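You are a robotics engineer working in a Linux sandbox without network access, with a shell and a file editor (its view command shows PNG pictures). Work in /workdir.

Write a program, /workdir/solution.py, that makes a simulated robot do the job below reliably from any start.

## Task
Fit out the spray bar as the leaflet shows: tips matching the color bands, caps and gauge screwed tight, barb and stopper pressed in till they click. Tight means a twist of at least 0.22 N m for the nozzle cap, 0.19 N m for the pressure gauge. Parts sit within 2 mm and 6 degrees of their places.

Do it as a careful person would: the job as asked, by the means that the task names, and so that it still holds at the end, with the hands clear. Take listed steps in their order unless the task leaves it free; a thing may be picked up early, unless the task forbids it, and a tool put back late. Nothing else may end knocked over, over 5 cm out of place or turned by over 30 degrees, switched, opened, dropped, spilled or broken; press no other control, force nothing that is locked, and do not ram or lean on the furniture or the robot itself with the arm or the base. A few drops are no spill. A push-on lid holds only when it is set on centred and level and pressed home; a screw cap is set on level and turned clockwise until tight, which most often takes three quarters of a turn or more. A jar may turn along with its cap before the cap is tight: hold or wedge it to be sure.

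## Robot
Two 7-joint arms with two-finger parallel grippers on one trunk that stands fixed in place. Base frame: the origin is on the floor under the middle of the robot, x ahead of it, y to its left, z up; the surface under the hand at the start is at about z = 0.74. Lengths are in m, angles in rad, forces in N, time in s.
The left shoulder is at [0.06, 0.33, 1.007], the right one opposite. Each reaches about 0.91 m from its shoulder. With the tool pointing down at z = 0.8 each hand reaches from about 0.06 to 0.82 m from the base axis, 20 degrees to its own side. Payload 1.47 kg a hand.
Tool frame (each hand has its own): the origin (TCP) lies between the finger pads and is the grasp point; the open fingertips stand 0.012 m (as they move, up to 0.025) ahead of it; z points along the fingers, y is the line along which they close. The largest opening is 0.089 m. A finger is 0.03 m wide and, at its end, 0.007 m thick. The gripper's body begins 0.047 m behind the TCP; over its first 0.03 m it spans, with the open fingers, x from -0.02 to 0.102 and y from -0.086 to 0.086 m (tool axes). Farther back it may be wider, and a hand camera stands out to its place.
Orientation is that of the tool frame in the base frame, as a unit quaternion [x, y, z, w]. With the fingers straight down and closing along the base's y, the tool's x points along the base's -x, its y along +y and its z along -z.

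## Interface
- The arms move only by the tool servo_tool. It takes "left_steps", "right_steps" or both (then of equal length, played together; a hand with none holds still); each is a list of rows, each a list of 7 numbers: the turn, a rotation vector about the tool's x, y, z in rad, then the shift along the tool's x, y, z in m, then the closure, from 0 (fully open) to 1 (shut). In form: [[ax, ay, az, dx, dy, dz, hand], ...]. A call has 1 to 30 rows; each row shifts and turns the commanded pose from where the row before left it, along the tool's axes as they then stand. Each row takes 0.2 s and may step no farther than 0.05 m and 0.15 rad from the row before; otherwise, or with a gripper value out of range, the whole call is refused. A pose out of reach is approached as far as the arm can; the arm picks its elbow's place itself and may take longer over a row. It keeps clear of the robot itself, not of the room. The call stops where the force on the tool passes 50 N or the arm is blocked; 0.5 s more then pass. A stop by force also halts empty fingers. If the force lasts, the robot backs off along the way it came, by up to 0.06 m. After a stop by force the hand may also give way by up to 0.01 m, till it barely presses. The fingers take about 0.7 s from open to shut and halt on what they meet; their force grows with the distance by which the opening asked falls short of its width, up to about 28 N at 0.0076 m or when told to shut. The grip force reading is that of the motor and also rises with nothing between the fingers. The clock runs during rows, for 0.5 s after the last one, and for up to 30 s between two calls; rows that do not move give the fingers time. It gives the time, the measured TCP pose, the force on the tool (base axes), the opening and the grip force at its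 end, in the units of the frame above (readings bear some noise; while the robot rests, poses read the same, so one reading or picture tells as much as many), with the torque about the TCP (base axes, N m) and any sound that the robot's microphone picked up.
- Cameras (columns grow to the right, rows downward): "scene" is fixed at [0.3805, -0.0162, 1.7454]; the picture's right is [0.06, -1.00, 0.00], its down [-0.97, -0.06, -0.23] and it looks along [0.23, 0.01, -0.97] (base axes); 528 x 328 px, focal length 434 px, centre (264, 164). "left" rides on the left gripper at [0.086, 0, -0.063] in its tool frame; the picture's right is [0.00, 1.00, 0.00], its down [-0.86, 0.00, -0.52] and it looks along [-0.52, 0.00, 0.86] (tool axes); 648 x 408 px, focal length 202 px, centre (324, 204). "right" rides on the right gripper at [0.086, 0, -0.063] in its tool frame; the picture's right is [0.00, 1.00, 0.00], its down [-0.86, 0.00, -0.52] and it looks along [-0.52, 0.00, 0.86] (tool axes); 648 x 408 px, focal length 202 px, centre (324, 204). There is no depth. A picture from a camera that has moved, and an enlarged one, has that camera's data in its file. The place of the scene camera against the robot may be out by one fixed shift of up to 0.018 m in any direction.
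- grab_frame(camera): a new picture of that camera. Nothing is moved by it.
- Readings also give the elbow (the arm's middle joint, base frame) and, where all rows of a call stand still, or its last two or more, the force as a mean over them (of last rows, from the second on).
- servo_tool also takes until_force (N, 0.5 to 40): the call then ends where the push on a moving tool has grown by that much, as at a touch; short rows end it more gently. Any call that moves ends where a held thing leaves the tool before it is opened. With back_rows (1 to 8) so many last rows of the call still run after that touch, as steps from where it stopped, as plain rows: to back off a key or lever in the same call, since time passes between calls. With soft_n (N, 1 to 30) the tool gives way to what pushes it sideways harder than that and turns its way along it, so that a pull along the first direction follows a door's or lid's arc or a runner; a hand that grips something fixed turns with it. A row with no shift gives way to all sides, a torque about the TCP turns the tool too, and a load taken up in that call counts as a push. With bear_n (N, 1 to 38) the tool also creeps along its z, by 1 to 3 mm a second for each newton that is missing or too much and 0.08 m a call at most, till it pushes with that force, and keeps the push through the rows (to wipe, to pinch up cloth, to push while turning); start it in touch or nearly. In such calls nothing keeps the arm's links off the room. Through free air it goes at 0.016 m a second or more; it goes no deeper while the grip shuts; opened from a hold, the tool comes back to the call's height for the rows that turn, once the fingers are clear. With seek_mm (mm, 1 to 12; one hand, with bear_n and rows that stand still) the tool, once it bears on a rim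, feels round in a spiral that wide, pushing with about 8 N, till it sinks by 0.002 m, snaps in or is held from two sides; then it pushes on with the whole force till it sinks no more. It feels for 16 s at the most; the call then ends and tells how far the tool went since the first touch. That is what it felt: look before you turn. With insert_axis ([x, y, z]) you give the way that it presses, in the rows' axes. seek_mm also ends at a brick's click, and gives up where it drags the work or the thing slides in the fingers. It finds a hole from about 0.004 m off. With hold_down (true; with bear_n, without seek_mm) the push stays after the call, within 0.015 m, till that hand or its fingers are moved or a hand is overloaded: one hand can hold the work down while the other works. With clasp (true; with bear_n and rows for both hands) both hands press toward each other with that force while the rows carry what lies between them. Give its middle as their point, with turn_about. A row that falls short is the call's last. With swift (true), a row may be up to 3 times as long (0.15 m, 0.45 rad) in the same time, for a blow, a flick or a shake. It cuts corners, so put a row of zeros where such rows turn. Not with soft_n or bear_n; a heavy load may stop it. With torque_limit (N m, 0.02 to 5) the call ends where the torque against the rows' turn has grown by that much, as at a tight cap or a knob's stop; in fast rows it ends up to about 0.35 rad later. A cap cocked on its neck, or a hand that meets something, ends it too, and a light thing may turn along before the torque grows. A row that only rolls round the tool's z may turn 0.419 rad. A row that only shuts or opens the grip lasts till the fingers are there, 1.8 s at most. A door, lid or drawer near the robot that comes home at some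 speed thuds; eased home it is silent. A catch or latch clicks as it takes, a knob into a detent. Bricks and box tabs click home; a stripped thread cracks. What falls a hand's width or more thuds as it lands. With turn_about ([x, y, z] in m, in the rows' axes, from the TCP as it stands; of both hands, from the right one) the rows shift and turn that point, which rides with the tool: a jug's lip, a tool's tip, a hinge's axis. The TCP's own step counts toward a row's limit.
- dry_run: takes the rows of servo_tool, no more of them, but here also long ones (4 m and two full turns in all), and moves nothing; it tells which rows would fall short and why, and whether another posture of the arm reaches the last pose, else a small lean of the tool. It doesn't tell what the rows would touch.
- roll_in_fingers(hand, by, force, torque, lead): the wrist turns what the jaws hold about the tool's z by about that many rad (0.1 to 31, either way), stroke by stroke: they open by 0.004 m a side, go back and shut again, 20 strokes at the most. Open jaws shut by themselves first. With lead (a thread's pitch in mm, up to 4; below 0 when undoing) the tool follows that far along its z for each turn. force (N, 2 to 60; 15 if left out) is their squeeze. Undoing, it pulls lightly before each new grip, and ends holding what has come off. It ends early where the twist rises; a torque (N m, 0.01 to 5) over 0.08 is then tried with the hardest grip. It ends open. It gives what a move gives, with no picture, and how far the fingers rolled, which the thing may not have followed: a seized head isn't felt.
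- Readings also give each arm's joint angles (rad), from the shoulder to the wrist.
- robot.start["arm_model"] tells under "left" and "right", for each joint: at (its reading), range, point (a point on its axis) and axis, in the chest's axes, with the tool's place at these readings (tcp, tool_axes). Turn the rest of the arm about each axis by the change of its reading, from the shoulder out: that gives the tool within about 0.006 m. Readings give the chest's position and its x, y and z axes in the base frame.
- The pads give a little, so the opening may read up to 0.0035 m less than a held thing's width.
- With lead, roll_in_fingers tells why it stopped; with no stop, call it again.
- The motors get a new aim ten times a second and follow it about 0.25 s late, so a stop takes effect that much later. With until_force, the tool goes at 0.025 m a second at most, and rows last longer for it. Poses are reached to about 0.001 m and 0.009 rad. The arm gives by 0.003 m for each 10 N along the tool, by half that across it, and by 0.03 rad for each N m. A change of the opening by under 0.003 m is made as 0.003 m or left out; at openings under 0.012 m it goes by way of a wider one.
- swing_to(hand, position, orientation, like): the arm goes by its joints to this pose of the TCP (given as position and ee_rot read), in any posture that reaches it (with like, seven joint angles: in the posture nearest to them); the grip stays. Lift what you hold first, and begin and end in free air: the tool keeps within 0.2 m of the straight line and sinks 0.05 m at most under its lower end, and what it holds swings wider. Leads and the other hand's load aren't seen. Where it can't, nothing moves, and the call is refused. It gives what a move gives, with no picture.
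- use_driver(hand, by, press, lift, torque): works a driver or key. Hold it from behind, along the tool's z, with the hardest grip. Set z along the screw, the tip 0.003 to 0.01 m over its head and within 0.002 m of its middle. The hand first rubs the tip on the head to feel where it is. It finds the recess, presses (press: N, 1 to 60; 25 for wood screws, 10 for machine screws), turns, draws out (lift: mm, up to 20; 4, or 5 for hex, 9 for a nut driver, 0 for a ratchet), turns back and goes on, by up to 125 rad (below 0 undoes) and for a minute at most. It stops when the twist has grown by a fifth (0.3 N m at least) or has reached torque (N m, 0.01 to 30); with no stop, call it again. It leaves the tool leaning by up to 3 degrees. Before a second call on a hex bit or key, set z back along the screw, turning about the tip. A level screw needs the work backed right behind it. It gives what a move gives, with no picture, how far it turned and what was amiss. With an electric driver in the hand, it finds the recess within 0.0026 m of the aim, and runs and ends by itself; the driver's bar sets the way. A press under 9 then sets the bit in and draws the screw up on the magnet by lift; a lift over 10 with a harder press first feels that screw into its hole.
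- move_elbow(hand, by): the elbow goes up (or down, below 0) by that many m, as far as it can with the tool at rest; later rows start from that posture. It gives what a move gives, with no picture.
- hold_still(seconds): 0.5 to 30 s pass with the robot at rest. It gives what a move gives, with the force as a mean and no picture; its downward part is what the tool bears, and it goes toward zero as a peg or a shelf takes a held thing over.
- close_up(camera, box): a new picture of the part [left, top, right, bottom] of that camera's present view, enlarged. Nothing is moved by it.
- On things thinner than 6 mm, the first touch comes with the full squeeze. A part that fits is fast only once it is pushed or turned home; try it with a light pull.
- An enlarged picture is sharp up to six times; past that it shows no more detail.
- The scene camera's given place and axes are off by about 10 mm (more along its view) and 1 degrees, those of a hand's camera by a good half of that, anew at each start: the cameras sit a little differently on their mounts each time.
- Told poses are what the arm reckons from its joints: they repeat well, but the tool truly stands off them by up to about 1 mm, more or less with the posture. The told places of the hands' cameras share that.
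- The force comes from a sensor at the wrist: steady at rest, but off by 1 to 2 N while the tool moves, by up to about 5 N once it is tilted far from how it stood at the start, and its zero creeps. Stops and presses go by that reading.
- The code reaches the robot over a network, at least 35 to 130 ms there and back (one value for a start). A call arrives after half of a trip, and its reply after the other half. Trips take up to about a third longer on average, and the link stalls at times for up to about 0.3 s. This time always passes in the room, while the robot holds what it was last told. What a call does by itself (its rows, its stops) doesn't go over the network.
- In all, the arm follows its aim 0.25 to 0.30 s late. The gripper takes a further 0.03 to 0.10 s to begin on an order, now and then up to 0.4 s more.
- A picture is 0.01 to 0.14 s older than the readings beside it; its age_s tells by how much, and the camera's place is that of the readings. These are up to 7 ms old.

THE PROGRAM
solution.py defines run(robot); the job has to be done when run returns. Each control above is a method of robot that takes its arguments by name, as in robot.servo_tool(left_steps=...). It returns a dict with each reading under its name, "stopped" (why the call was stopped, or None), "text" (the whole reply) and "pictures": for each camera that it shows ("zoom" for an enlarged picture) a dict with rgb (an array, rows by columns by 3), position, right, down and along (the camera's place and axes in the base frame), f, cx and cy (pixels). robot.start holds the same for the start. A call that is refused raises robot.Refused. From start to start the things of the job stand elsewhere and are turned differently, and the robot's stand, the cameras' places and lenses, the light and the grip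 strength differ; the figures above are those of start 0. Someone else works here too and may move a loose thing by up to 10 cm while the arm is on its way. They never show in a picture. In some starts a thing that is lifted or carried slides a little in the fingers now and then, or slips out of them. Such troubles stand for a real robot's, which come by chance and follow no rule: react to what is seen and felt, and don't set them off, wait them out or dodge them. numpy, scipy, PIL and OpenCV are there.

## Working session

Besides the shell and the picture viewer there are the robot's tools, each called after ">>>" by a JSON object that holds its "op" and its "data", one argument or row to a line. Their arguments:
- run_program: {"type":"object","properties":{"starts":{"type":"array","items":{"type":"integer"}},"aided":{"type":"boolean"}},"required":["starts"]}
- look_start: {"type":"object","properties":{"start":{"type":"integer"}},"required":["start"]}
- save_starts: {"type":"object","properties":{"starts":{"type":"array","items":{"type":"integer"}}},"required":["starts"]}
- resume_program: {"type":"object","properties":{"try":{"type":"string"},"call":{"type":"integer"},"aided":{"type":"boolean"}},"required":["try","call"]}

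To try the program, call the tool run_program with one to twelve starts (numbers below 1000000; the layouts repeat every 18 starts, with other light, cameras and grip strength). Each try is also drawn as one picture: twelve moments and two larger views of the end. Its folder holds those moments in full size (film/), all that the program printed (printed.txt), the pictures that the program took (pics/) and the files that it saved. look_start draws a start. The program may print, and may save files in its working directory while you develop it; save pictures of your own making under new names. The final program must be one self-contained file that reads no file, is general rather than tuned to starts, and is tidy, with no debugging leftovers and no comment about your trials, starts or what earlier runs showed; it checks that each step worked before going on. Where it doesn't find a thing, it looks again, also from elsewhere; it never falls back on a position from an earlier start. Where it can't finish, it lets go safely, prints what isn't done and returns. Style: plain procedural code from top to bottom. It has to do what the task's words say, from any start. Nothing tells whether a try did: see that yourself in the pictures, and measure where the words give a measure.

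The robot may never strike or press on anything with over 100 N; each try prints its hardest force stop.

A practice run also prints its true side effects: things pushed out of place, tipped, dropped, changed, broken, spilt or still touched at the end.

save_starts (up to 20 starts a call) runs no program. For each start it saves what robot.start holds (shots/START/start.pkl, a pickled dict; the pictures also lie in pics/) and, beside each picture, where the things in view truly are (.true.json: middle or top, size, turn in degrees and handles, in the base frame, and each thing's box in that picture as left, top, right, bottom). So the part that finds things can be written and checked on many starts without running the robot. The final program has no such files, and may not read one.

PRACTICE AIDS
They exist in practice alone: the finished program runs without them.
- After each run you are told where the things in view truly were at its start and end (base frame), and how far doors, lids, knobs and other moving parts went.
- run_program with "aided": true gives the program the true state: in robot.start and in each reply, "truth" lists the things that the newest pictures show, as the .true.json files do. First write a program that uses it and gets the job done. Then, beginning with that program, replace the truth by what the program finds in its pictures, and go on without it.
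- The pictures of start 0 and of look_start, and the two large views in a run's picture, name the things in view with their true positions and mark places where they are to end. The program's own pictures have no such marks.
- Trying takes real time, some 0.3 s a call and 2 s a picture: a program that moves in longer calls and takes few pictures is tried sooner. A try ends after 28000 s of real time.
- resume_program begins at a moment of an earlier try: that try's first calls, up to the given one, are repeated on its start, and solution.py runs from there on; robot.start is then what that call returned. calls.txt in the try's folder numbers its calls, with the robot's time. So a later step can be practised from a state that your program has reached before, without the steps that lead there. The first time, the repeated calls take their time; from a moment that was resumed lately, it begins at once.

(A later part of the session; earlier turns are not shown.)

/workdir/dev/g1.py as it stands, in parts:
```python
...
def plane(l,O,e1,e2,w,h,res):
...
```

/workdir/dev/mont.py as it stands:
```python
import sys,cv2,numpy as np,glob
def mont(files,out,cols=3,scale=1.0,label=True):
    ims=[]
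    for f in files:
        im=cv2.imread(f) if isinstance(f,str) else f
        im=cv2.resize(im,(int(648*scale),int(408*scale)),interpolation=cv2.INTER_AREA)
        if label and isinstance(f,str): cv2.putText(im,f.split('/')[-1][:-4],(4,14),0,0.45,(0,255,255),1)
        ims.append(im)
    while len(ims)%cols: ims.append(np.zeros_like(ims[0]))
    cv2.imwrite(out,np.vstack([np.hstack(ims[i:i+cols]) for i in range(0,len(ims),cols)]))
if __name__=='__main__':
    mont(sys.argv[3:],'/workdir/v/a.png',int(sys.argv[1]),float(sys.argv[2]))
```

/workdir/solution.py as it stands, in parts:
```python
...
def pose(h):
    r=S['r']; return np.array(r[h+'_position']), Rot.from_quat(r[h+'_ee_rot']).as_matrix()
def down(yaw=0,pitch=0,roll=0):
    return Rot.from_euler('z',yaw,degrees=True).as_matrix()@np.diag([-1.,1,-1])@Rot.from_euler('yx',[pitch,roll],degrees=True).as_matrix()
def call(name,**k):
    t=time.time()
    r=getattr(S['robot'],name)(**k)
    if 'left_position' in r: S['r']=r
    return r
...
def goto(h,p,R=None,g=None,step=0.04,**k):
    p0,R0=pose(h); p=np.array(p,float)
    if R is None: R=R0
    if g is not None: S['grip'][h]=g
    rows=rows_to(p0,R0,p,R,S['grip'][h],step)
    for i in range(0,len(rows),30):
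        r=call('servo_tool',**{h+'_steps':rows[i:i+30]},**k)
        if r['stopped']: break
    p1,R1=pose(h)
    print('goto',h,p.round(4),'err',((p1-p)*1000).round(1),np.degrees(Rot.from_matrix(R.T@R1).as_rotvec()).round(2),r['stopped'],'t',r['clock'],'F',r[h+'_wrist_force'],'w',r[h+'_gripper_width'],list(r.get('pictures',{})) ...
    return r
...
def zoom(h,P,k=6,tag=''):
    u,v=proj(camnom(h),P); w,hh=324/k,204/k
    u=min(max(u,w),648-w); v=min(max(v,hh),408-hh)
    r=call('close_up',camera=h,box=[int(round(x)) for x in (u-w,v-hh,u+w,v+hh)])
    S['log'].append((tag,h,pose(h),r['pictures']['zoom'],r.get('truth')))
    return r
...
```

View /workdir/v/a.png

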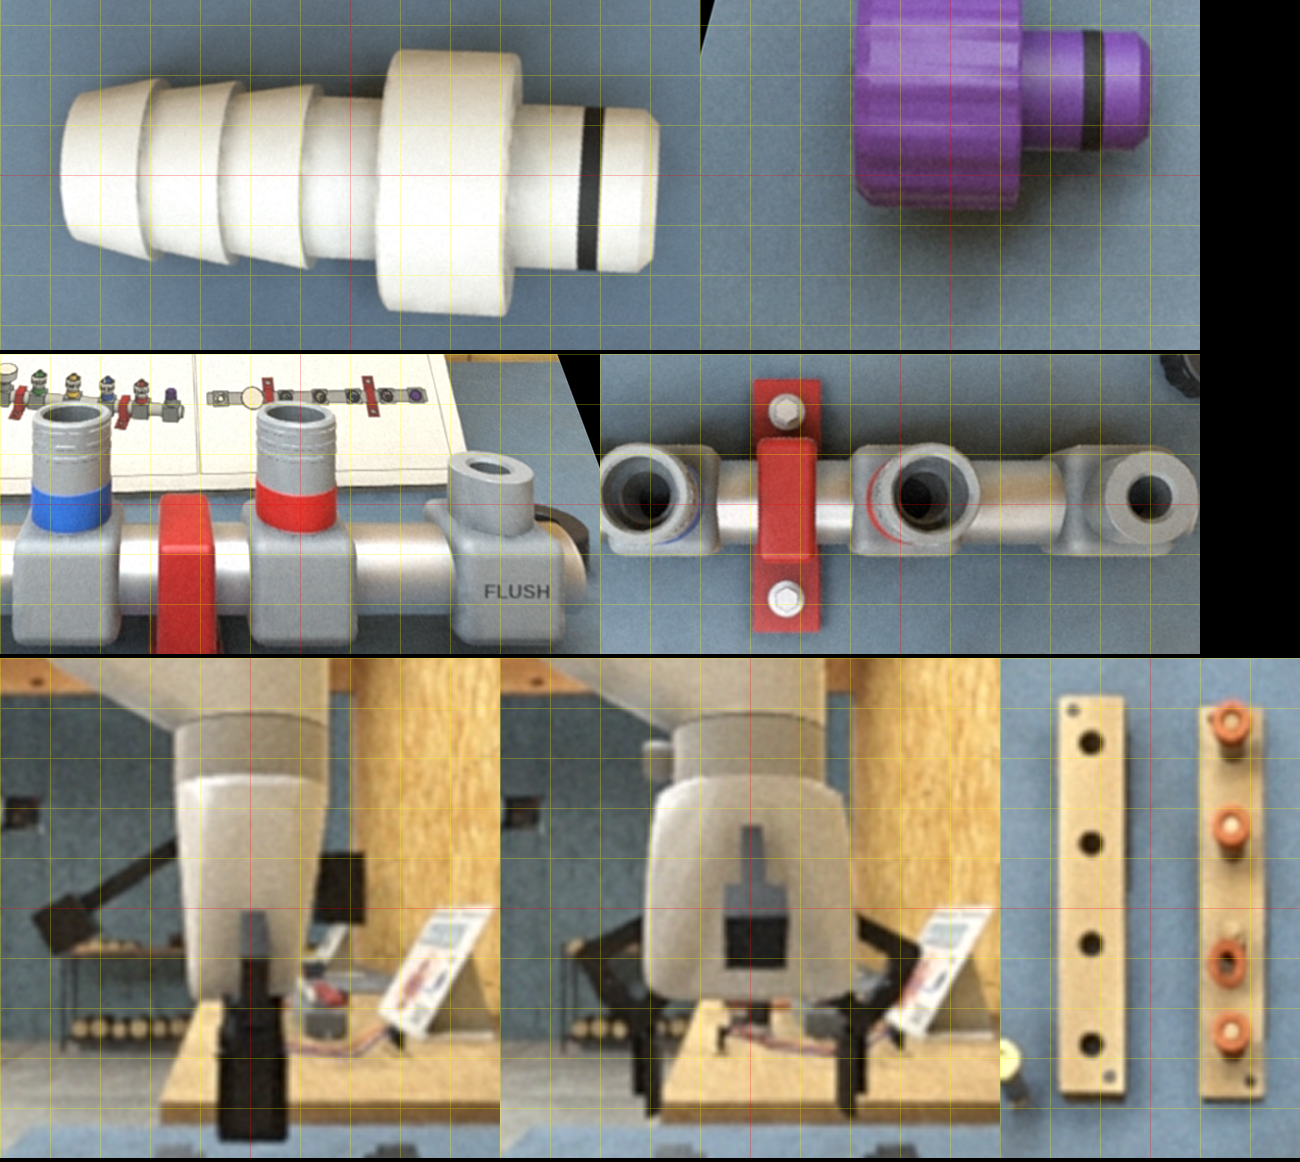

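```bash
cd /workdir; cat > dev/src/a_base.py <<'E'
"""Fit out the spray bar: strainers, gaskets, tips, caps, gauge, then barb and stopper.

Every part is found and measured with the hand cameras.  The bar may stand beyond the reach of an
upright tool, so the hands work leaning outward, camera on top, and hold the parts at that slant.
A tool pose is a place, a heading (where the camera side points) and a lean; the jaws close level.
Lengths are in metres and angles in radians, except where a name or a comment says mm.
"""
import cv2
import numpy as np
from scipy.ndimage import gaussian_filter1d, map_coordinates
from scipy.spatial.transform import Rotation

MM = 0.001
DEG = np.pi / 180
UP = np.array([0.0, 0.0, 1.0])
TABLE = 0.74
TRAVEL_Z = 0.93
SIDE = {"left": 1, "right": -1}
OTHER = {"left": "right", "right": "left"}
FULL_OPEN = 0.0888
CAMERA_PLACE = np.array([0.086, 0.0, -0.063])
CAMERA_AXES = np.array([[0.0, -0.856, -0.517], [1.0, 0.0, 0.0], [0.0, -0.517, 0.856]])

arms = {}       # per hand: commanded pose, jaw closure, camera calibration
world = {}      # the robot, its last readings, and what has been seen of the table


class Trouble(Exception):
    """A step did not work out; the text says how."""


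# ---------------------------------------------------------------- geometry

def unit(v):
    return v / np.linalg.norm(v, axis=-1, keepdims=True)


def level(heading):
    return np.array([np.cos(heading), np.sin(heading), 0.0])


def wrap(angle):
    return (angle + np.pi) % (2 * np.pi) - np.pi


def across(a, b):
    """Distance between two places, seen from above."""
    return float(np.hypot(a[0] - b[0], a[1] - b[1]))


def tool_axes(heading, lean):
    x = np.cos(lean) * level(heading) + np.sin(lean) * UP
    z = np.sin(lean) * level(heading) - np.cos(lean) * UP
    return np.column_stack([x, np.cross(z, x), z])


def shoulder(hand):
    return np.array([0.06, 0.33 * SIDE[hand], 1.007])


def outward(hand, place):
    """Heading from the shoulder to a place."""
    way = place - shoulder(hand)
    return float(np.arctan2(way[1], way[0]))


def fingertip(opening):
    """How far the fingertips stand ahead of the TCP; they swing on links of 55 mm."""
    return np.sqrt(0.055 ** 2 - (opening / 2 - 0.009) ** 2) - 0.0299


# ---------------------------------------------------------------- motion

def ask(control, **arguments):
    reply = getattr(world["robot"], control)(**arguments)
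    if "left_position" in reply:
        world["readings"] = reply
    return reply


def reading(hand, name):
    return np.array(world["readings"][hand + "_" + name])


def tool_pose(hand):
    return reading(hand, "position"), Rotation.from_quat(reading(hand, "ee_rot")).as_matrix()


def opening(hand):
    return float(reading(hand, "gripper_width"))


def take_stock(hand):
    """Start the commanded pose anew from the measured one."""
    arm = arms[hand]
    arm["place"], arm["axes"] = tool_pose(hand)
    x, y, z = arm["axes"].T
    arm["heading"] += wrap(np.arctan2(y[0], -y[1]) - arm["heading"])
    arm["lean"] = float(np.arctan2(x[2], -z[2]))


def leg(start, end, stride=0.035, turn=0.12):
    """Poses along a straight way between two poses, eased at both ends."""
    span = max(np.linalg.norm(end[0] - start[0]) / stride, np.hypot(end[1] - start[1], end[2] - start[2]) / turn)
    count = max(1, int(np.ceil(span)))
    pace = np.ones(count) if count < 2 else np.r_[0.5, np.ones(count - 1), 0.5]
    return [tuple(a + share * (b - a) for a, b in zip(start, end)) for share in np.cumsum(pace) / pace.sum()]


def commanded(hand):
    return arms[hand]["place"], arms[hand]["heading"], arms[hand]["lean"]


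def rows_for(hand, poses):
    place, axes = arms[hand]["place"], arms[hand]["axes"]
    rows = []
    for next_place, heading, lean in poses:
        next_axes = tool_axes(heading, lean)
        turn = Rotation.from_matrix(axes.T @ next_axes).as_rotvec()
        rows.append(np.r_[turn, axes.T @ (next_place - place), arms[hand]["closure"]].tolist())
        place, axes = next_place, next_axes
    return rows


def follow(hand, poses, **options):
    """Play the poses; returns why the robot stopped short, or None."""
    for first in range(0, len(poses), 30):
        batch = poses[first:first + 30]
        reply = ask("servo_tool", **{hand + "_steps": rows_for(hand, batch)}, **options)
        place, heading, lean = batch[-1]
        arms[hand].update(place=place, heading=heading, lean=lean, axes=tool_axes(heading, lean))
        if reply["stopped"]:
            take_stock(hand)
            return reply["stopped"]
    return None


def off_pose(hand):
    """Whether the tool stands clearly off its commanded pose."""
    place, axes = tool_pose(hand)
    turn = Rotation.from_matrix(axes.T @ arms[hand]["axes"]).magnitude()
    return np.linalg.norm(place - arms[hand]["place"]) > 3 * MM or turn > 1.5 * DEG


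def travel(hand, pose):
    """Go to a pose in free air: straight up, across above everything, straight down."""
    for _ in range(3):
        start = commanded(hand)
        corners = [start, (np.r_[start[0][:2], max(start[0][2], TRAVEL_Z)], *start[1:]),
                   (np.r_[pose[0][:2], max(pose[0][2], TRAVEL_Z)], *pose[1:]), pose]
        stopped = follow(hand, [step for a, b in zip(corners, corners[1:]) for step in leg(a, b)])
        if stopped:
            raise Trouble("the %s arm stopped on its way: %s" % (hand, stopped))
        if not off_pose(hand):
            return
        take_stock(hand)
    raise Trouble("the %s arm does not reach its pose" % hand)


def set_jaws(hand, gap):
    """Open or shut the jaws to that gap; returns the opening reached."""
    arms[hand]["closure"] = float(np.clip(1 - gap / FULL_OPEN, 0, 1))
    ask("servo_tool", **{hand + "_steps": [[0.0] * 6 + [arms[hand]["closure"]]]})
    return opening(hand)


def park(hand):
    travel(hand, (np.array([0.42, 0.50 * SIDE[hand], 1.0]), 20 * DEG * SIDE[hand], 10 * DEG))


# ---------------------------------------------------------------- pictures

def take_view(hand, box):
    """An enlarged picture from a hand camera, with the camera's calibrated pose."""
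    picture = ask("close_up", camera=hand, box=[int(round(side)) for side in box])["pictures"]["zoom"]
    place, axes = tool_pose(hand)
    arm = arms[hand]
    return {"rgb": picture["rgb"].astype(np.float32), "f": picture["f"],
            "centre": np.array([picture["cx"], picture["cy"]]), "hand": hand,
            "eye": place + axes @ arm["eye"], "axes": axes @ arm["eye_axes"],
            "tool": (place, axes), "opening": opening(hand)}


def project(view, points):
    local = (points - view["eye"]) @ view["axes"]
    return view["centre"] + view["f"] * local[..., :2] / local[..., 2:]


def on_plane(view, pixels, height):
    """Where the sight lines through these pixels meet a level plane."""
    flat = (np.asarray(pixels, float) - view["centre"]) / view["f"]
    rays = np.concatenate([flat, np.ones_like(flat[..., :1])], -1) @ view["axes"].T
    return view["eye"] + rays * (height - view["eye"][2]) / np.minimum(rays[..., 2:], -1e-3)


def view_of(hand, point, zoom):
    """A picture enlarged around a point of the room."""
    place, axes = tool_pose(hand)
    lens = world["robot"].start["pictures"][hand]
    local = ((point - place) @ axes - arms[hand]["eye"]) @ arms[hand]["eye_axes"]
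    size = np.array(lens["rgb"].shape[1::-1])
    half = size / 2 / zoom
    middle = np.clip(np.array([lens["cx"], lens["cy"]]) + lens["f"] * local[:2] / local[2], half, size - half)
    return take_view(hand, np.r_[middle - half, middle + half])


def sample(image, pixels):
    return map_coordinates(image, [pixels[..., 1] - 0.5, pixels[..., 0] - 0.5], order=1, mode="nearest")


def in_picture(view, pixels, border):
    return ((pixels > border) & (pixels < np.array(view["rgb"].shape[1::-1]) - border)).all(-1)


def find_edges(image, pixels, normals, reach):
    """Along each normal, the offset and the steepness of the image's steepest fall."""
    offsets = np.arange(-reach - 3, reach + 3.01, 0.5)
    profiles = sample(image, pixels[:, None] + offsets[:, None] * normals[:, None])
    fall = -2 * gaussian_filter1d(profiles, 2.0, axis=1, order=1)[:, 5:-5]
    best = fall[:, 1:-1].argmax(1) + 1
    before, peak, after = (fall[np.arange(len(best)), best + k] for k in (-1, 0, 1))
    fine = np.clip(0.5 * (before - after) / np.minimum(before - 2 * peak + after, -1e-9), -1, 1)
    return offsets[5:-5][best] + 0.5 * fine, peak * ((peak >= before) & (peak >= after))


def image_normals(view, points, tangents, outwards):
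    """Pixels of outline points, and the outline's outward normals in the picture."""
    pixels = project(view, points)
    along = project(view, points + 0.1 * MM * tangents) - pixels
    normals = unit(np.column_stack([along[:, 1], -along[:, 0]]) + 1e-12)
    side = np.sign(((project(view, points + 0.1 * MM * outwards) - pixels) * normals).sum(1))
    return pixels, normals * side[:, None]


def edge_equations(view, image, outline, pivot, reach, least):
    """How a shift and a turn about the pivot move an outline toward the picture's edges.

    Returns one row of six factors (pixels per metre and per radian) and one miss in pixels for
    each outline point that has an edge within reach.
    """
    points = outline[0]
    pixels, normals = image_normals(view, *outline)
    misses, steepness = find_edges(image, pixels, normals, reach)
    local = (points - view["eye"]) @ view["axes"]
    pull = np.column_stack([normals, -(normals * local[:, :2]).sum(1) / local[:, 2]])
    pull = (pull * view["f"] / local[:, 2:]) @ view["axes"].T
    good = (steepness > least) & in_picture(view, pixels, 4)
    return np.column_stack([pull, np.cross(points - pivot, pull)])[good], misses[good]


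def robust_step(rows, misses, prior_rows, prior_misses, scale):
    """Least squares that lets stray edges go; the prior rows come in units of their spread."""
    step = np.zeros(rows.shape[1])
    for spread in (4 * scale, 2 * scale, scale, scale, scale):
        weights = 1 / (1 + ((misses - rows @ step) / spread) ** 2)
        step = np.linalg.solve((rows.T * weights) @ rows + prior_rows.T @ prior_rows,
                               (rows.T * weights) @ misses + prior_rows.T @ prior_misses)
    return step


# ---------------------------------------------------------------- camera calibration

def finger_outline(gap):
    """Points, tangents and outward directions of the finger edges that the hand's camera sees."""
    tip = fingertip(gap)
    lines = []
    for side in (-1, 1):
        face = gap / 2
        lines += [((x, side * face, tip - 0.75 * MM), (1, 0, 0), (0, -side, 0))
                  for x in np.linspace(-10, 10, 14) * MM]
        lines += [((-14.7 * MM, side * face, tip - back), (0, 0, 1), (0, -side, 0))
                  for back in np.linspace(5, 32, 18) * MM]
        lines += [((15.7 * MM, side * (face + 6.76 * MM), tip - back), (0, 0, 1), (0, side, 0))
                  for back in np.linspace(5, 18, 12) * MM]
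        lines += [((14.8 * MM, side * (face + out), tip - 0.9 * MM), (0, 1, 0), (0, 0, 1))
                  for out in np.linspace(2.5, 5.2, 6) * MM]
    return tuple(np.array(column, float) for column in zip(*lines))


def calibrate(hand):
    """Find how the camera sits on the hand from its view of the hand's own fingers."""
    views = []
    for gap, boxes in ((0.02, [(243, 204, 405, 306)]), (FULL_OPEN, [(170, 220, 332, 322), (316, 220, 478, 322)])):
        set_jaws(hand, gap)
        views += [take_view(hand, box) for box in boxes]
    eye, axes = CAMERA_PLACE, unit(CAMERA_AXES.T).T
    pivot = np.array([0.0, 0.0, 0.015])
    for reach in (70, 50, 30, 16, 8, 4, 3, 3):
        found = []
        for view in views:
            darkness = -view["rgb"][..., 2] / np.percentile(view["rgb"][..., 2], 75)
            found.append(edge_equations(dict(view, eye=eye, axes=axes), darkness,
                                        finger_outline(view["opening"]), pivot, reach, 0.06))
        rows, misses = (np.concatenate(column) for column in zip(*found))
        steady = np.diag([1 / 0.01] * 3 + [1 / (0.1 * DEG if reach > 20 else 2 * DEG)] * 3) * max(1, reach / 4)
        step = robust_step(rows, misses, steady, np.zeros(6), max(0.4, reach / 12))
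        back = Rotation.from_rotvec(-step[3:]).as_matrix()
        eye, axes = pivot + back @ (eye - pivot - step[:3]), back @ axes
    arms[hand].update(eye=eye, eye_axes=axes)
    return np.sum(np.abs(misses) < 1.0) > 130
E
cat > dev/e7.py <<'E'
import pickle
def run(robot):
    world.update(robot=robot, readings=robot.start)
    for hand in SIDE:
        arms[hand] = {"heading": -np.pi*SIDE[hand], "closure": 0.0, "eye": CAMERA_PLACE, "eye_axes": CAMERA_AXES}
        take_stock(hand)
    V=[];C={}
    park('right'); 
    for hand in ('left','right'):
        s=SIDE[hand]
        travel(hand,(np.array([0.54,0.20*s,1.02]),0.,31*DEG))
        ok=calibrate(hand); C[hand]=dict(arms[hand])
        j=[reading(hand,'joint angles')]
        V+=[take_view(hand,b) for b in ((40,50,340,239),(308,50,608,239))]
        travel(hand,(np.array([0.46,0.20*s,1.04]),0.,0*DEG))
        V+=[take_view(hand,b) for b in ((40,50,340,239),(308,50,608,239))]
        park(hand); j.append(reading(hand,'joint angles'))
        print(hand,ok,((arms[hand]['eye']-CAMERA_PLACE)*1000).round(1),np.degrees(Rotation.from_matrix(arms[hand]['eye_axes']@CAMERA_AXES.T).as_rotvec()).round(2),*j)
    for v in V: v['rgb']=v['rgb'].astype('u1')
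    pickle.dump((V,C),open('survey.pkl','wb'))
E
cat dev/src/a_base.py dev/e7.py > solution.py
```

```text
(no output)
```

>>> {"op": "run_program", "data": {
  "starts": [8]
}}

```text
start 8: the program ran to its end; ended at 35 s after 26 calls; force stops 0; side effects: none; picture: runs/009_start8/film.png
truly, at the start (base frame, m): tip strainer middle [0.47, 0.239, 0.753], turned 96.0 degrees; tip gasket middle [0.64, 0.27, 0.757], turned -90.0 degrees; green spray tip middle [0.472, 0.113, 0.75], turned 144.0 degrees; tip strainer middle [0.665, -0.031, 0.753], turned -53.0 degrees; tip gasket middle [0.64, 0.22, 0.757], turned -90.0 degrees; yellow spray tip middle [0.512, 0.059, 0.75], turned -19.0 degrees; tip strainer middle [0.797, -0.01, 0.753], turned 180.0 degrees; tip gasket middle [0.64, 0.17, 0.757], turned -90.0 degrees; blue spray tip middle [0.621, -0.093, 0.75], turned 109.0 degrees; tip strainer middle [0.705, -0.128, 0.753], turned -31.0 degrees; tip gasket middle [0.64, 0.12, 0.757], turned -90.0 degrees; red spray tip middle [0.385, 0.096, 0.75], turned 26.0 degrees; nozzle cap middle [0.689, 0.04, 0.749], turned -127.0 degrees; nozzle cap middle [0.716, -0.019, 0.749], turned 95.0 degrees; nozzle cap middle [0.644, -0.265, 0.749], turned -51.0 degrees; nozzle cap middle [0.627, 0.028, 0.749], turned -59.0 degrees
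truly, at the end (base frame, m): tip strainer middle [0.47, 0.239, 0.753], turned 96.0 degrees; tip gasket middle [0.64, 0.27, 0.757], turned -90.0 degrees; green spray tip middle [0.472, 0.113, 0.75], turned 144.0 degrees; tip strainer middle [0.665, -0.031, 0.753], turned -53.0 degrees; tip gasket middle [0.64, 0.22, 0.757], turned -90.0 degrees; yellow spray tip middle [0.512, 0.059, 0.75], turned -19.0 degrees; tip strainer middle [0.797, -0.01, 0.753], turned 180.0 degrees; tip gasket middle [0.64, 0.17, 0.757], turned -90.0 degrees; blue spray tip middle [0.621, -0.093, 0.75], turned 109.0 degrees; tip strainer middle [0.705, -0.128, 0.753], turned -31.0 degrees; tip gasket middle [0.64, 0.12, 0.757], turned -90.0 degrees; red spray tip middle [0.385, 0.096, 0.75], turned 26.0 degrees; nozzle cap middle [0.689, 0.04, 0.749], turned -127.0 degrees; nozzle cap middle [0.716, -0.019, 0.749], turned 95.0 degrees; nozzle cap middle [0.644, -0.265, 0.749], turned -51.0 degrees; nozzle cap middle [0.627, 0.028, 0.749], turned -59.0 degrees
left False [-6.8  0.3  8.3] [-0.33  0.12  0.27] [ 0.115 -0.265  0.178  2.363 -0.208  0.527  0.454] [-0.105 -0.412 -0.307  2.377 -0.134  0.991  0.014]
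right True [-3.4 -1.1  1.4] [ 0.14  0.19 -0.22] [ 0.459 -0.26  -0.15   2.353 -0.368  0.557  0.565] [ 0.23  -0.476 -0.593  2.368 -0.312  1.023  0.162]
```

```bash
cd /workdir; d=$(ls -d runs/* | tail -1); python3 - <<E
import sys,glob,cv2,pickle,numpy as np
sys.path.insert(0,'dev')
from mont import mont
V,C=pickle.load(open('$d/survey.pkl','rb'))
ims=[v['rgb'][...,::-1].copy() for v in V]
mont([ims[i] for i in (0,1,4,5,2,3,6,7)],'v/b.png',4,0.7)
E
```

```text
(no output)
```

View /workdir/v/b.png

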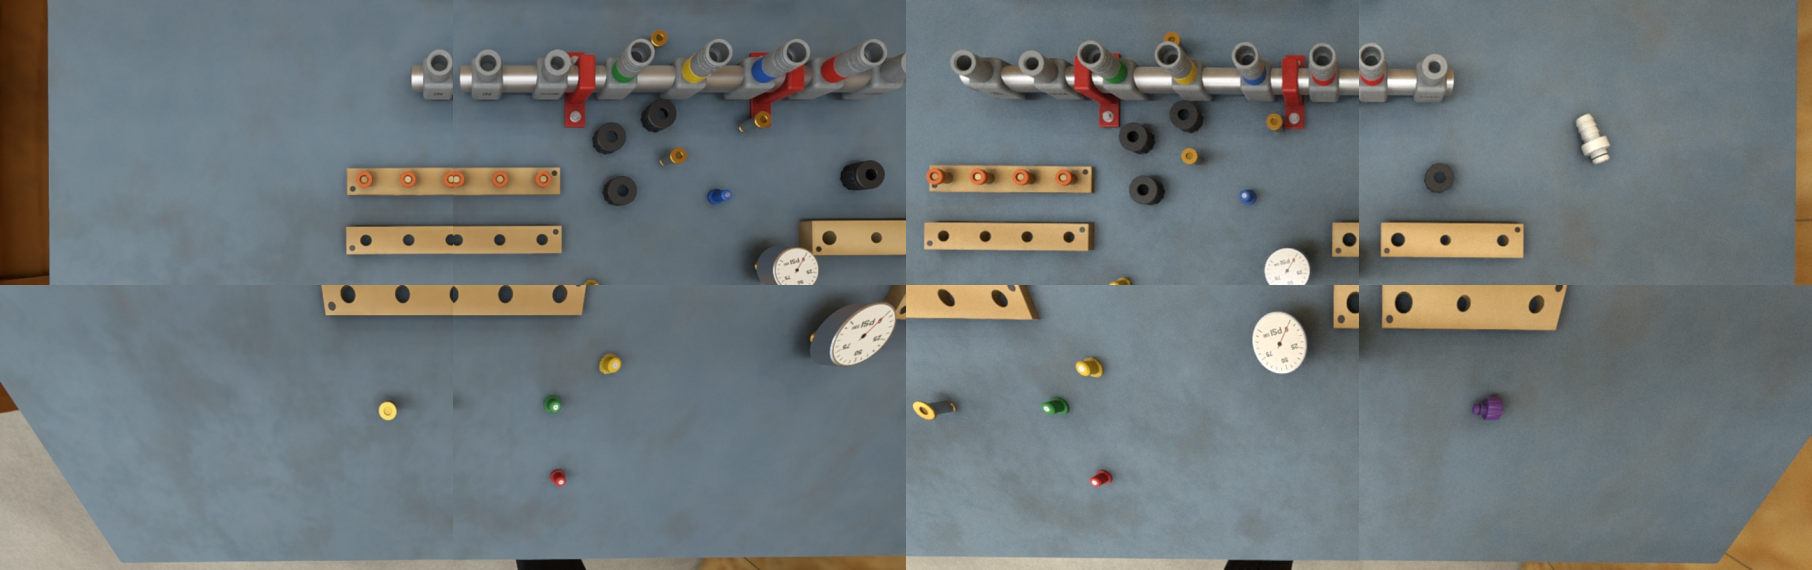

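```bash
cd /workdir && cat dev/src/a_base.py && cat dev/e7.py && ls dev runs
```

```text
"""Fit out the spray bar: strainers, gaskets, tips, caps, gauge, then barb and stopper.

Every part is found and measured with the hand cameras.  The bar may stand beyond the reach of an
upright tool, so the hands work leaning outward, camera on top, and hold the parts at that slant.
A tool pose is a place, a heading (where the camera side points) and a lean; the jaws close level.
Lengths are in metres and angles in radians, except where a name or a comment says mm.
"""
import cv2
import numpy as np
from scipy.ndimage import gaussian_filter1d, map_coordinates
from scipy.spatial.transform import Rotation

MM = 0.001
DEG = np.pi / 180
UP = np.array([0.0, 0.0, 1.0])
TABLE = 0.74
TRAVEL_Z = 0.93
SIDE = {"left": 1, "right": -1}
OTHER = {"left": "right", "right": "left"}
FULL_OPEN = 0.0888
CAMERA_PLACE = np.array([0.086, 0.0, -0.063])
CAMERA_AXES = np.array([[0.0, -0.856, -0.517], [1.0, 0.0, 0.0], [0.0, -0.517, 0.856]])

arms = {}       # per hand: commanded pose, jaw closure, camera calibration
world = {}      # the robot, its last readings, and what has been seen of the table


class Trouble(Exception):
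    """A step did not work out; the text says how."""


# ---------------------------------------------------------------- geometry

def unit(v):
    return v / np.linalg.norm(v, axis=-1, keepdims=True)


def level(heading):
    return np.array([np.cos(heading), np.sin(heading), 0.0])


def wrap(angle):
    return (angle + np.pi) % (2 * np.pi) - np.pi


def across(a, b):
    """Distance between two places, seen from above."""
    return float(np.hypot(a[0] - b[0], a[1] - b[1]))


def tool_axes(heading, lean):
    x = np.cos(lean) * level(heading) + np.sin(lean) * UP
    z = np.sin(lean) * level(heading) - np.cos(lean) * UP
    return np.column_stack([x, np.cross(z, x), z])


def shoulder(hand):
    return np.array([0.06, 0.33 * SIDE[hand], 1.007])


def outward(hand, place):
    """Heading from the shoulder to a place."""
    way = place - shoulder(hand)
    return float(np.arctan2(way[1], way[0]))


def fingertip(opening):
    """How far the fingertips stand ahead of the TCP; they swing on links of 55 mm."""
    return np.sqrt(0.055 ** 2 - (opening / 2 - 0.009) ** 2) - 0.0299


# ---------------------------------------------------------------- motion

def ask(control, **arguments):
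    reply = getattr(world["robot"], control)(**arguments)
    if "left_position" in reply:
        world["readings"] = reply
    return reply


def reading(hand, name):
    return np.array(world["readings"][hand + "_" + name])


def tool_pose(hand):
    return reading(hand, "position"), Rotation.from_quat(reading(hand, "ee_rot")).as_matrix()


def opening(hand):
    return float(reading(hand, "gripper_width"))


def take_stock(hand):
    """Start the commanded pose anew from the measured one."""
    arm = arms[hand]
    arm["place"], arm["axes"] = tool_pose(hand)
    x, y, z = arm["axes"].T
    arm["heading"] += wrap(np.arctan2(y[0], -y[1]) - arm["heading"])
    arm["lean"] = float(np.arctan2(x[2], -z[2]))


def leg(start, end, stride=0.035, turn=0.12):
    """Poses along a straight way between two poses, eased at both ends."""
    span = max(np.linalg.norm(end[0] - start[0]) / stride, np.hypot(end[1] - start[1], end[2] - start[2]) / turn)
    count = max(1, int(np.ceil(span)))
    pace = np.ones(count) if count < 2 else np.r_[0.5, np.ones(count - 1), 0.5]
    return [tuple(a + share * (b - a) for a, b in zip(start, end)) for share in np.cumsum(pace) / pace.sum()]


def commanded(hand):
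    return arms[hand]["place"], arms[hand]["heading"], arms[hand]["lean"]


def rows_for(hand, poses):
    place, axes = arms[hand]["place"], arms[hand]["axes"]
    rows = []
    for next_place, heading, lean in poses:
        next_axes = tool_axes(heading, lean)
        turn = Rotation.from_matrix(axes.T @ next_axes).as_rotvec()
        rows.append(np.r_[turn, axes.T @ (next_place - place), arms[hand]["closure"]].tolist())
        place, axes = next_place, next_axes
    return rows


def follow(hand, poses, **options):
    """Play the poses; returns why the robot stopped short, or None."""
    for first in range(0, len(poses), 30):
        batch = poses[first:first + 30]
        reply = ask("servo_tool", **{hand + "_steps": rows_for(hand, batch)}, **options)
        place, heading, lean = batch[-1]
        arms[hand].update(place=place, heading=heading, lean=lean, axes=tool_axes(heading, lean))
        if reply["stopped"]:
            take_stock(hand)
            return reply["stopped"]
    return None


def off_pose(hand):
    """Whether the tool stands clearly off its commanded pose."""
    place, axes = tool_pose(hand)
    turn = Rotation.from_matrix(axes.T @ arms[hand]["axes"]).magnitude()
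    return np.linalg.norm(place - arms[hand]["place"]) > 3 * MM or turn > 1.5 * DEG


def travel(hand, pose):
    """Go to a pose in free air: straight up, across above everything, straight down."""
    for _ in range(3):
        start = commanded(hand)
        corners = [start, (np.r_[start[0][:2], max(start[0][2], TRAVEL_Z)], *start[1:]),
                   (np.r_[pose[0][:2], max(pose[0][2], TRAVEL_Z)], *pose[1:]), pose]
        stopped = follow(hand, [step for a, b in zip(corners, corners[1:]) for step in leg(a, b)])
        if stopped:
            raise Trouble("the %s arm stopped on its way: %s" % (hand, stopped))
        if not off_pose(hand):
            return
        take_stock(hand)
    raise Trouble("the %s arm does not reach its pose" % hand)


def set_jaws(hand, gap):
    """Open or shut the jaws to that gap; returns the opening reached."""
    arms[hand]["closure"] = float(np.clip(1 - gap / FULL_OPEN, 0, 1))
    ask("servo_tool", **{hand + "_steps": [[0.0] * 6 + [arms[hand]["closure"]]]})
    return opening(hand)


def park(hand):
    travel(hand, (np.array([0.42, 0.50 * SIDE[hand], 1.0]), 20 * DEG * SIDE[hand], 10 * DEG))


# ---------------------------------------------------------------- pictures

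def take_view(hand, box):
    """An enlarged picture from a hand camera, with the camera's calibrated pose."""
    picture = ask("close_up", camera=hand, box=[int(round(side)) for side in box])["pictures"]["zoom"]
    place, axes = tool_pose(hand)
    arm = arms[hand]
    return {"rgb": picture["rgb"].astype(np.float32), "f": picture["f"],
            "centre": np.array([picture["cx"], picture["cy"]]), "hand": hand,
            "eye": place + axes @ arm["eye"], "axes": axes @ arm["eye_axes"],
            "tool": (place, axes), "opening": opening(hand)}


def project(view, points):
    local = (points - view["eye"]) @ view["axes"]
    return view["centre"] + view["f"] * local[..., :2] / local[..., 2:]


def on_plane(view, pixels, height):
    """Where the sight lines through these pixels meet a level plane."""
    flat = (np.asarray(pixels, float) - view["centre"]) / view["f"]
    rays = np.concatenate([flat, np.ones_like(flat[..., :1])], -1) @ view["axes"].T
    return view["eye"] + rays * (height - view["eye"][2]) / np.minimum(rays[..., 2:], -1e-3)


def view_of(hand, point, zoom):
    """A picture enlarged around a point of the room."""
    place, axes = tool_pose(hand)
    lens = world["robot"].start["pictures"][hand]
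    local = ((point - place) @ axes - arms[hand]["eye"]) @ arms[hand]["eye_axes"]
    size = np.array(lens["rgb"].shape[1::-1])
    half = size / 2 / zoom
    middle = np.clip(np.array([lens["cx"], lens["cy"]]) + lens["f"] * local[:2] / local[2], half, size - half)
    return take_view(hand, np.r_[middle - half, middle + half])


def sample(image, pixels):
    return map_coordinates(image, [pixels[..., 1] - 0.5, pixels[..., 0] - 0.5], order=1, mode="nearest")


def in_picture(view, pixels, border):
    return ((pixels > border) & (pixels < np.array(view["rgb"].shape[1::-1]) - border)).all(-1)


def find_edges(image, pixels, normals, reach):
    """Along each normal, the offset and the steepness of the image's steepest fall."""
    offsets = np.arange(-reach - 3, reach + 3.01, 0.5)
    profiles = sample(image, pixels[:, None] + offsets[:, None] * normals[:, None])
    fall = -2 * gaussian_filter1d(profiles, 2.0, axis=1, order=1)[:, 5:-5]
    best = fall[:, 1:-1].argmax(1) + 1
    before, peak, after = (fall[np.arange(len(best)), best + k] for k in (-1, 0, 1))
    fine = np.clip(0.5 * (before - after) / np.minimum(before - 2 * peak + after, -1e-9), -1, 1)
    return offsets[5:-5][best] + 0.5 * fine, peak * ((peak >= before) & (peak >= after))


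def image_normals(view, points, tangents, outwards):
    """Pixels of outline points, and the outline's outward normals in the picture."""
    pixels = project(view, points)
    along = project(view, points + 0.1 * MM * tangents) - pixels
    normals = unit(np.column_stack([along[:, 1], -along[:, 0]]) + 1e-12)
    side = np.sign(((project(view, points + 0.1 * MM * outwards) - pixels) * normals).sum(1))
    return pixels, normals * side[:, None]


def edge_equations(view, image, outline, pivot, reach, least):
    """How a shift and a turn about the pivot move an outline toward the picture's edges.

    Returns one row of six factors (pixels per metre and per radian) and one miss in pixels for
    each outline point that has an edge within reach.
    """
    points = outline[0]
    pixels, normals = image_normals(view, *outline)
    misses, steepness = find_edges(image, pixels, normals, reach)
    local = (points - view["eye"]) @ view["axes"]
    pull = np.column_stack([normals, -(normals * local[:, :2]).sum(1) / local[:, 2]])
    pull = (pull * view["f"] / local[:, 2:]) @ view["axes"].T
    good = (steepness > least) & in_picture(view, pixels, 4)
    return np.column_stack([pull, np.cross(points - pivot, pull)])[good], misses[good]


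def robust_step(rows, misses, prior_rows, prior_misses, scale):
    """Least squares that lets stray edges go; the prior rows come in units of their spread."""
    step = np.zeros(rows.shape[1])
    for spread in (4 * scale, 2 * scale, scale, scale, scale):
        weights = 1 / (1 + ((misses - rows @ step) / spread) ** 2)
        step = np.linalg.solve((rows.T * weights) @ rows + prior_rows.T @ prior_rows,
                               (rows.T * weights) @ misses + prior_rows.T @ prior_misses)
    return step


# ---------------------------------------------------------------- camera calibration

def finger_outline(gap):
    """Points, tangents and outward directions of the finger edges that the hand's camera sees."""
    tip = fingertip(gap)
    lines = []
    for side in (-1, 1):
        face = gap / 2
        lines += [((x, side * face, tip - 0.75 * MM), (1, 0, 0), (0, -side, 0))
                  for x in np.linspace(-10, 10, 14) * MM]
        lines += [((-14.7 * MM, side * face, tip - back), (0, 0, 1), (0, -side, 0))
                  for back in np.linspace(5, 32, 18) * MM]
        lines += [((15.7 * MM, side * (face + 6.76 * MM), tip - back), (0, 0, 1), (0, side, 0))
                  for back in np.linspace(5, 18, 12) * MM]
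        lines += [((14.8 * MM, side * (face + out), tip - 0.9 * MM), (0, 1, 0), (0, 0, 1))
                  for out in np.linspace(2.5, 5.2, 6) * MM]
    return tuple(np.array(column, float) for column in zip(*lines))


def calibrate(hand):
    """Find how the camera sits on the hand from its view of the hand's own fingers."""
    views = []
    for gap, boxes in ((0.02, [(243, 204, 405, 306)]), (FULL_OPEN, [(170, 220, 332, 322), (316, 220, 478, 322)])):
        set_jaws(hand, gap)
        views += [take_view(hand, box) for box in boxes]
    eye, axes = CAMERA_PLACE, unit(CAMERA_AXES.T).T
    pivot = np.array([0.0, 0.0, 0.015])
    for reach in (70, 50, 30, 16, 8, 4, 3, 3):
        found = []
        for view in views:
            darkness = -view["rgb"][..., 2] / np.percentile(view["rgb"][..., 2], 75)
            found.append(edge_equations(dict(view, eye=eye, axes=axes), darkness,
                                        finger_outline(view["opening"]), pivot, reach, 0.06))
        rows, misses = (np.concatenate(column) for column in zip(*found))
        steady = np.diag([1 / 0.01] * 3 + [1 / (0.1 * DEG if reach > 20 else 2 * DEG)] * 3) * max(1, reach / 4)
        step = robust_step(rows, misses, steady, np.zeros(6), max(0.4, reach / 12))
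        back = Rotation.from_rotvec(-step[3:]).as_matrix()
        eye, axes = pivot + back @ (eye - pivot - step[:3]), back @ axes
    arms[hand].update(eye=eye, eye_axes=axes)
    return np.sum(np.abs(misses) < 1.0) > 130
import pickle
def run(robot):
    world.update(robot=robot, readings=robot.start)
    for hand in SIDE:
        arms[hand] = {"heading": -np.pi*SIDE[hand], "closure": 0.0, "eye": CAMERA_PLACE, "eye_axes": CAMERA_AXES}
        take_stock(hand)
    V=[];C={}
    park('right'); 
    for hand in ('left','right'):
        s=SIDE[hand]
        travel(hand,(np.array([0.54,0.20*s,1.02]),0.,31*DEG))
        ok=calibrate(hand); C[hand]=dict(arms[hand])
        j=[reading(hand,'joint angles')]
        V+=[take_view(hand,b) for b in ((40,50,340,239),(308,50,608,239))]
        travel(hand,(np.array([0.46,0.20*s,1.04]),0.,0*DEG))
        V+=[take_view(hand,b) for b in ((40,50,340,239),(308,50,608,239))]
        park(hand); j.append(reading(hand,'joint angles'))
        print(hand,ok,((arms[hand]['eye']-CAMERA_PLACE)*1000).round(1),np.degrees(Rotation.from_matrix(arms[hand]['eye_axes']@CAMERA_AXES.T).as_rotvec()).round(2),*j)
    for v in V: v['rgb']=v['rgb'].astype('u1')
    pickle.dump((V,C),open('survey.pkl','wb'))
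dev:
e1.py
e2.py
e3.py
e4.py
e5.py
e6.py
e7.py
f1.py
f2.py
f3.py
f4.py
fing9.pkl
g1.py
mont.py
off.py
rect.py
src
xlib.py

runs:
002_start0
003_start0
004_start0
005_start9
006_start9
007_start9
008_start9
009_start8
```

View /workdir/start0/pics/000_scene.png

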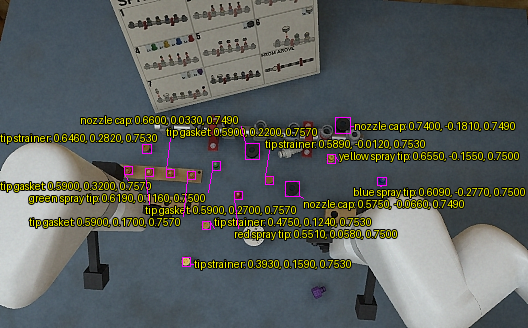

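```bash
cd /workdir && ls runs/009_start8 runs/009_start8/pics && cat dev/mont.py && python3 dev/mont.py 3 0.6 $(ls runs/009_start8/pics/*zoom.png | head -7)
```

```text
runs/009_start8:
calls.txt
film
film.png
pics
printed.txt
solution.py
survey.pkl

runs/009_start8/pics:
000_left.json
000_left.png
000_right.json
000_right.png
000_scene.json
000_scene.png
007_zoom.json
007_zoom.png
009_zoom.json
009_zoom.png
010_zoom.json
010_zoom.png
011_zoom.json
011_zoom.png
012_zoom.json
012_zoom.png
015_zoom.json
015_zoom.png
016_zoom.json
016_zoom.png
021_zoom.json
021_zoom.png
023_zoom.json
023_zoom.png
024_zoom.json
024_zoom.png
025_zoom.json
025_zoom.png
026_zoom.json
026_zoom.png
029_zoom.json
029_zoom.png
030_zoom.json
030_zoom.png
import sys,cv2,numpy as np,glob
def mont(files,out,cols=3,scale=1.0,label=True):
    ims=[]
    for f in files:
        im=cv2.imread(f) if isinstance(f,str) else f
        im=cv2.resize(im,(int(648*scale),int(408*scale)),interpolation=cv2.INTER_AREA)
        if label and isinstance(f,str): cv2.putText(im,f.split('/')[-1][:-4],(4,14),0,0.45,(0,255,255),1)
        ims.append(im)
    while len(ims)%cols: ims.append(np.zeros_like(ims[0]))
    cv2.imwrite(out,np.vstack([np.hstack(ims[i:i+cols]) for i in range(0,len(ims),cols)]))
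if __name__=='__main__':
    mont(sys.argv[3:],'/workdir/v/a.png',int(sys.argv[1]),float(sys.argv[2]))
```

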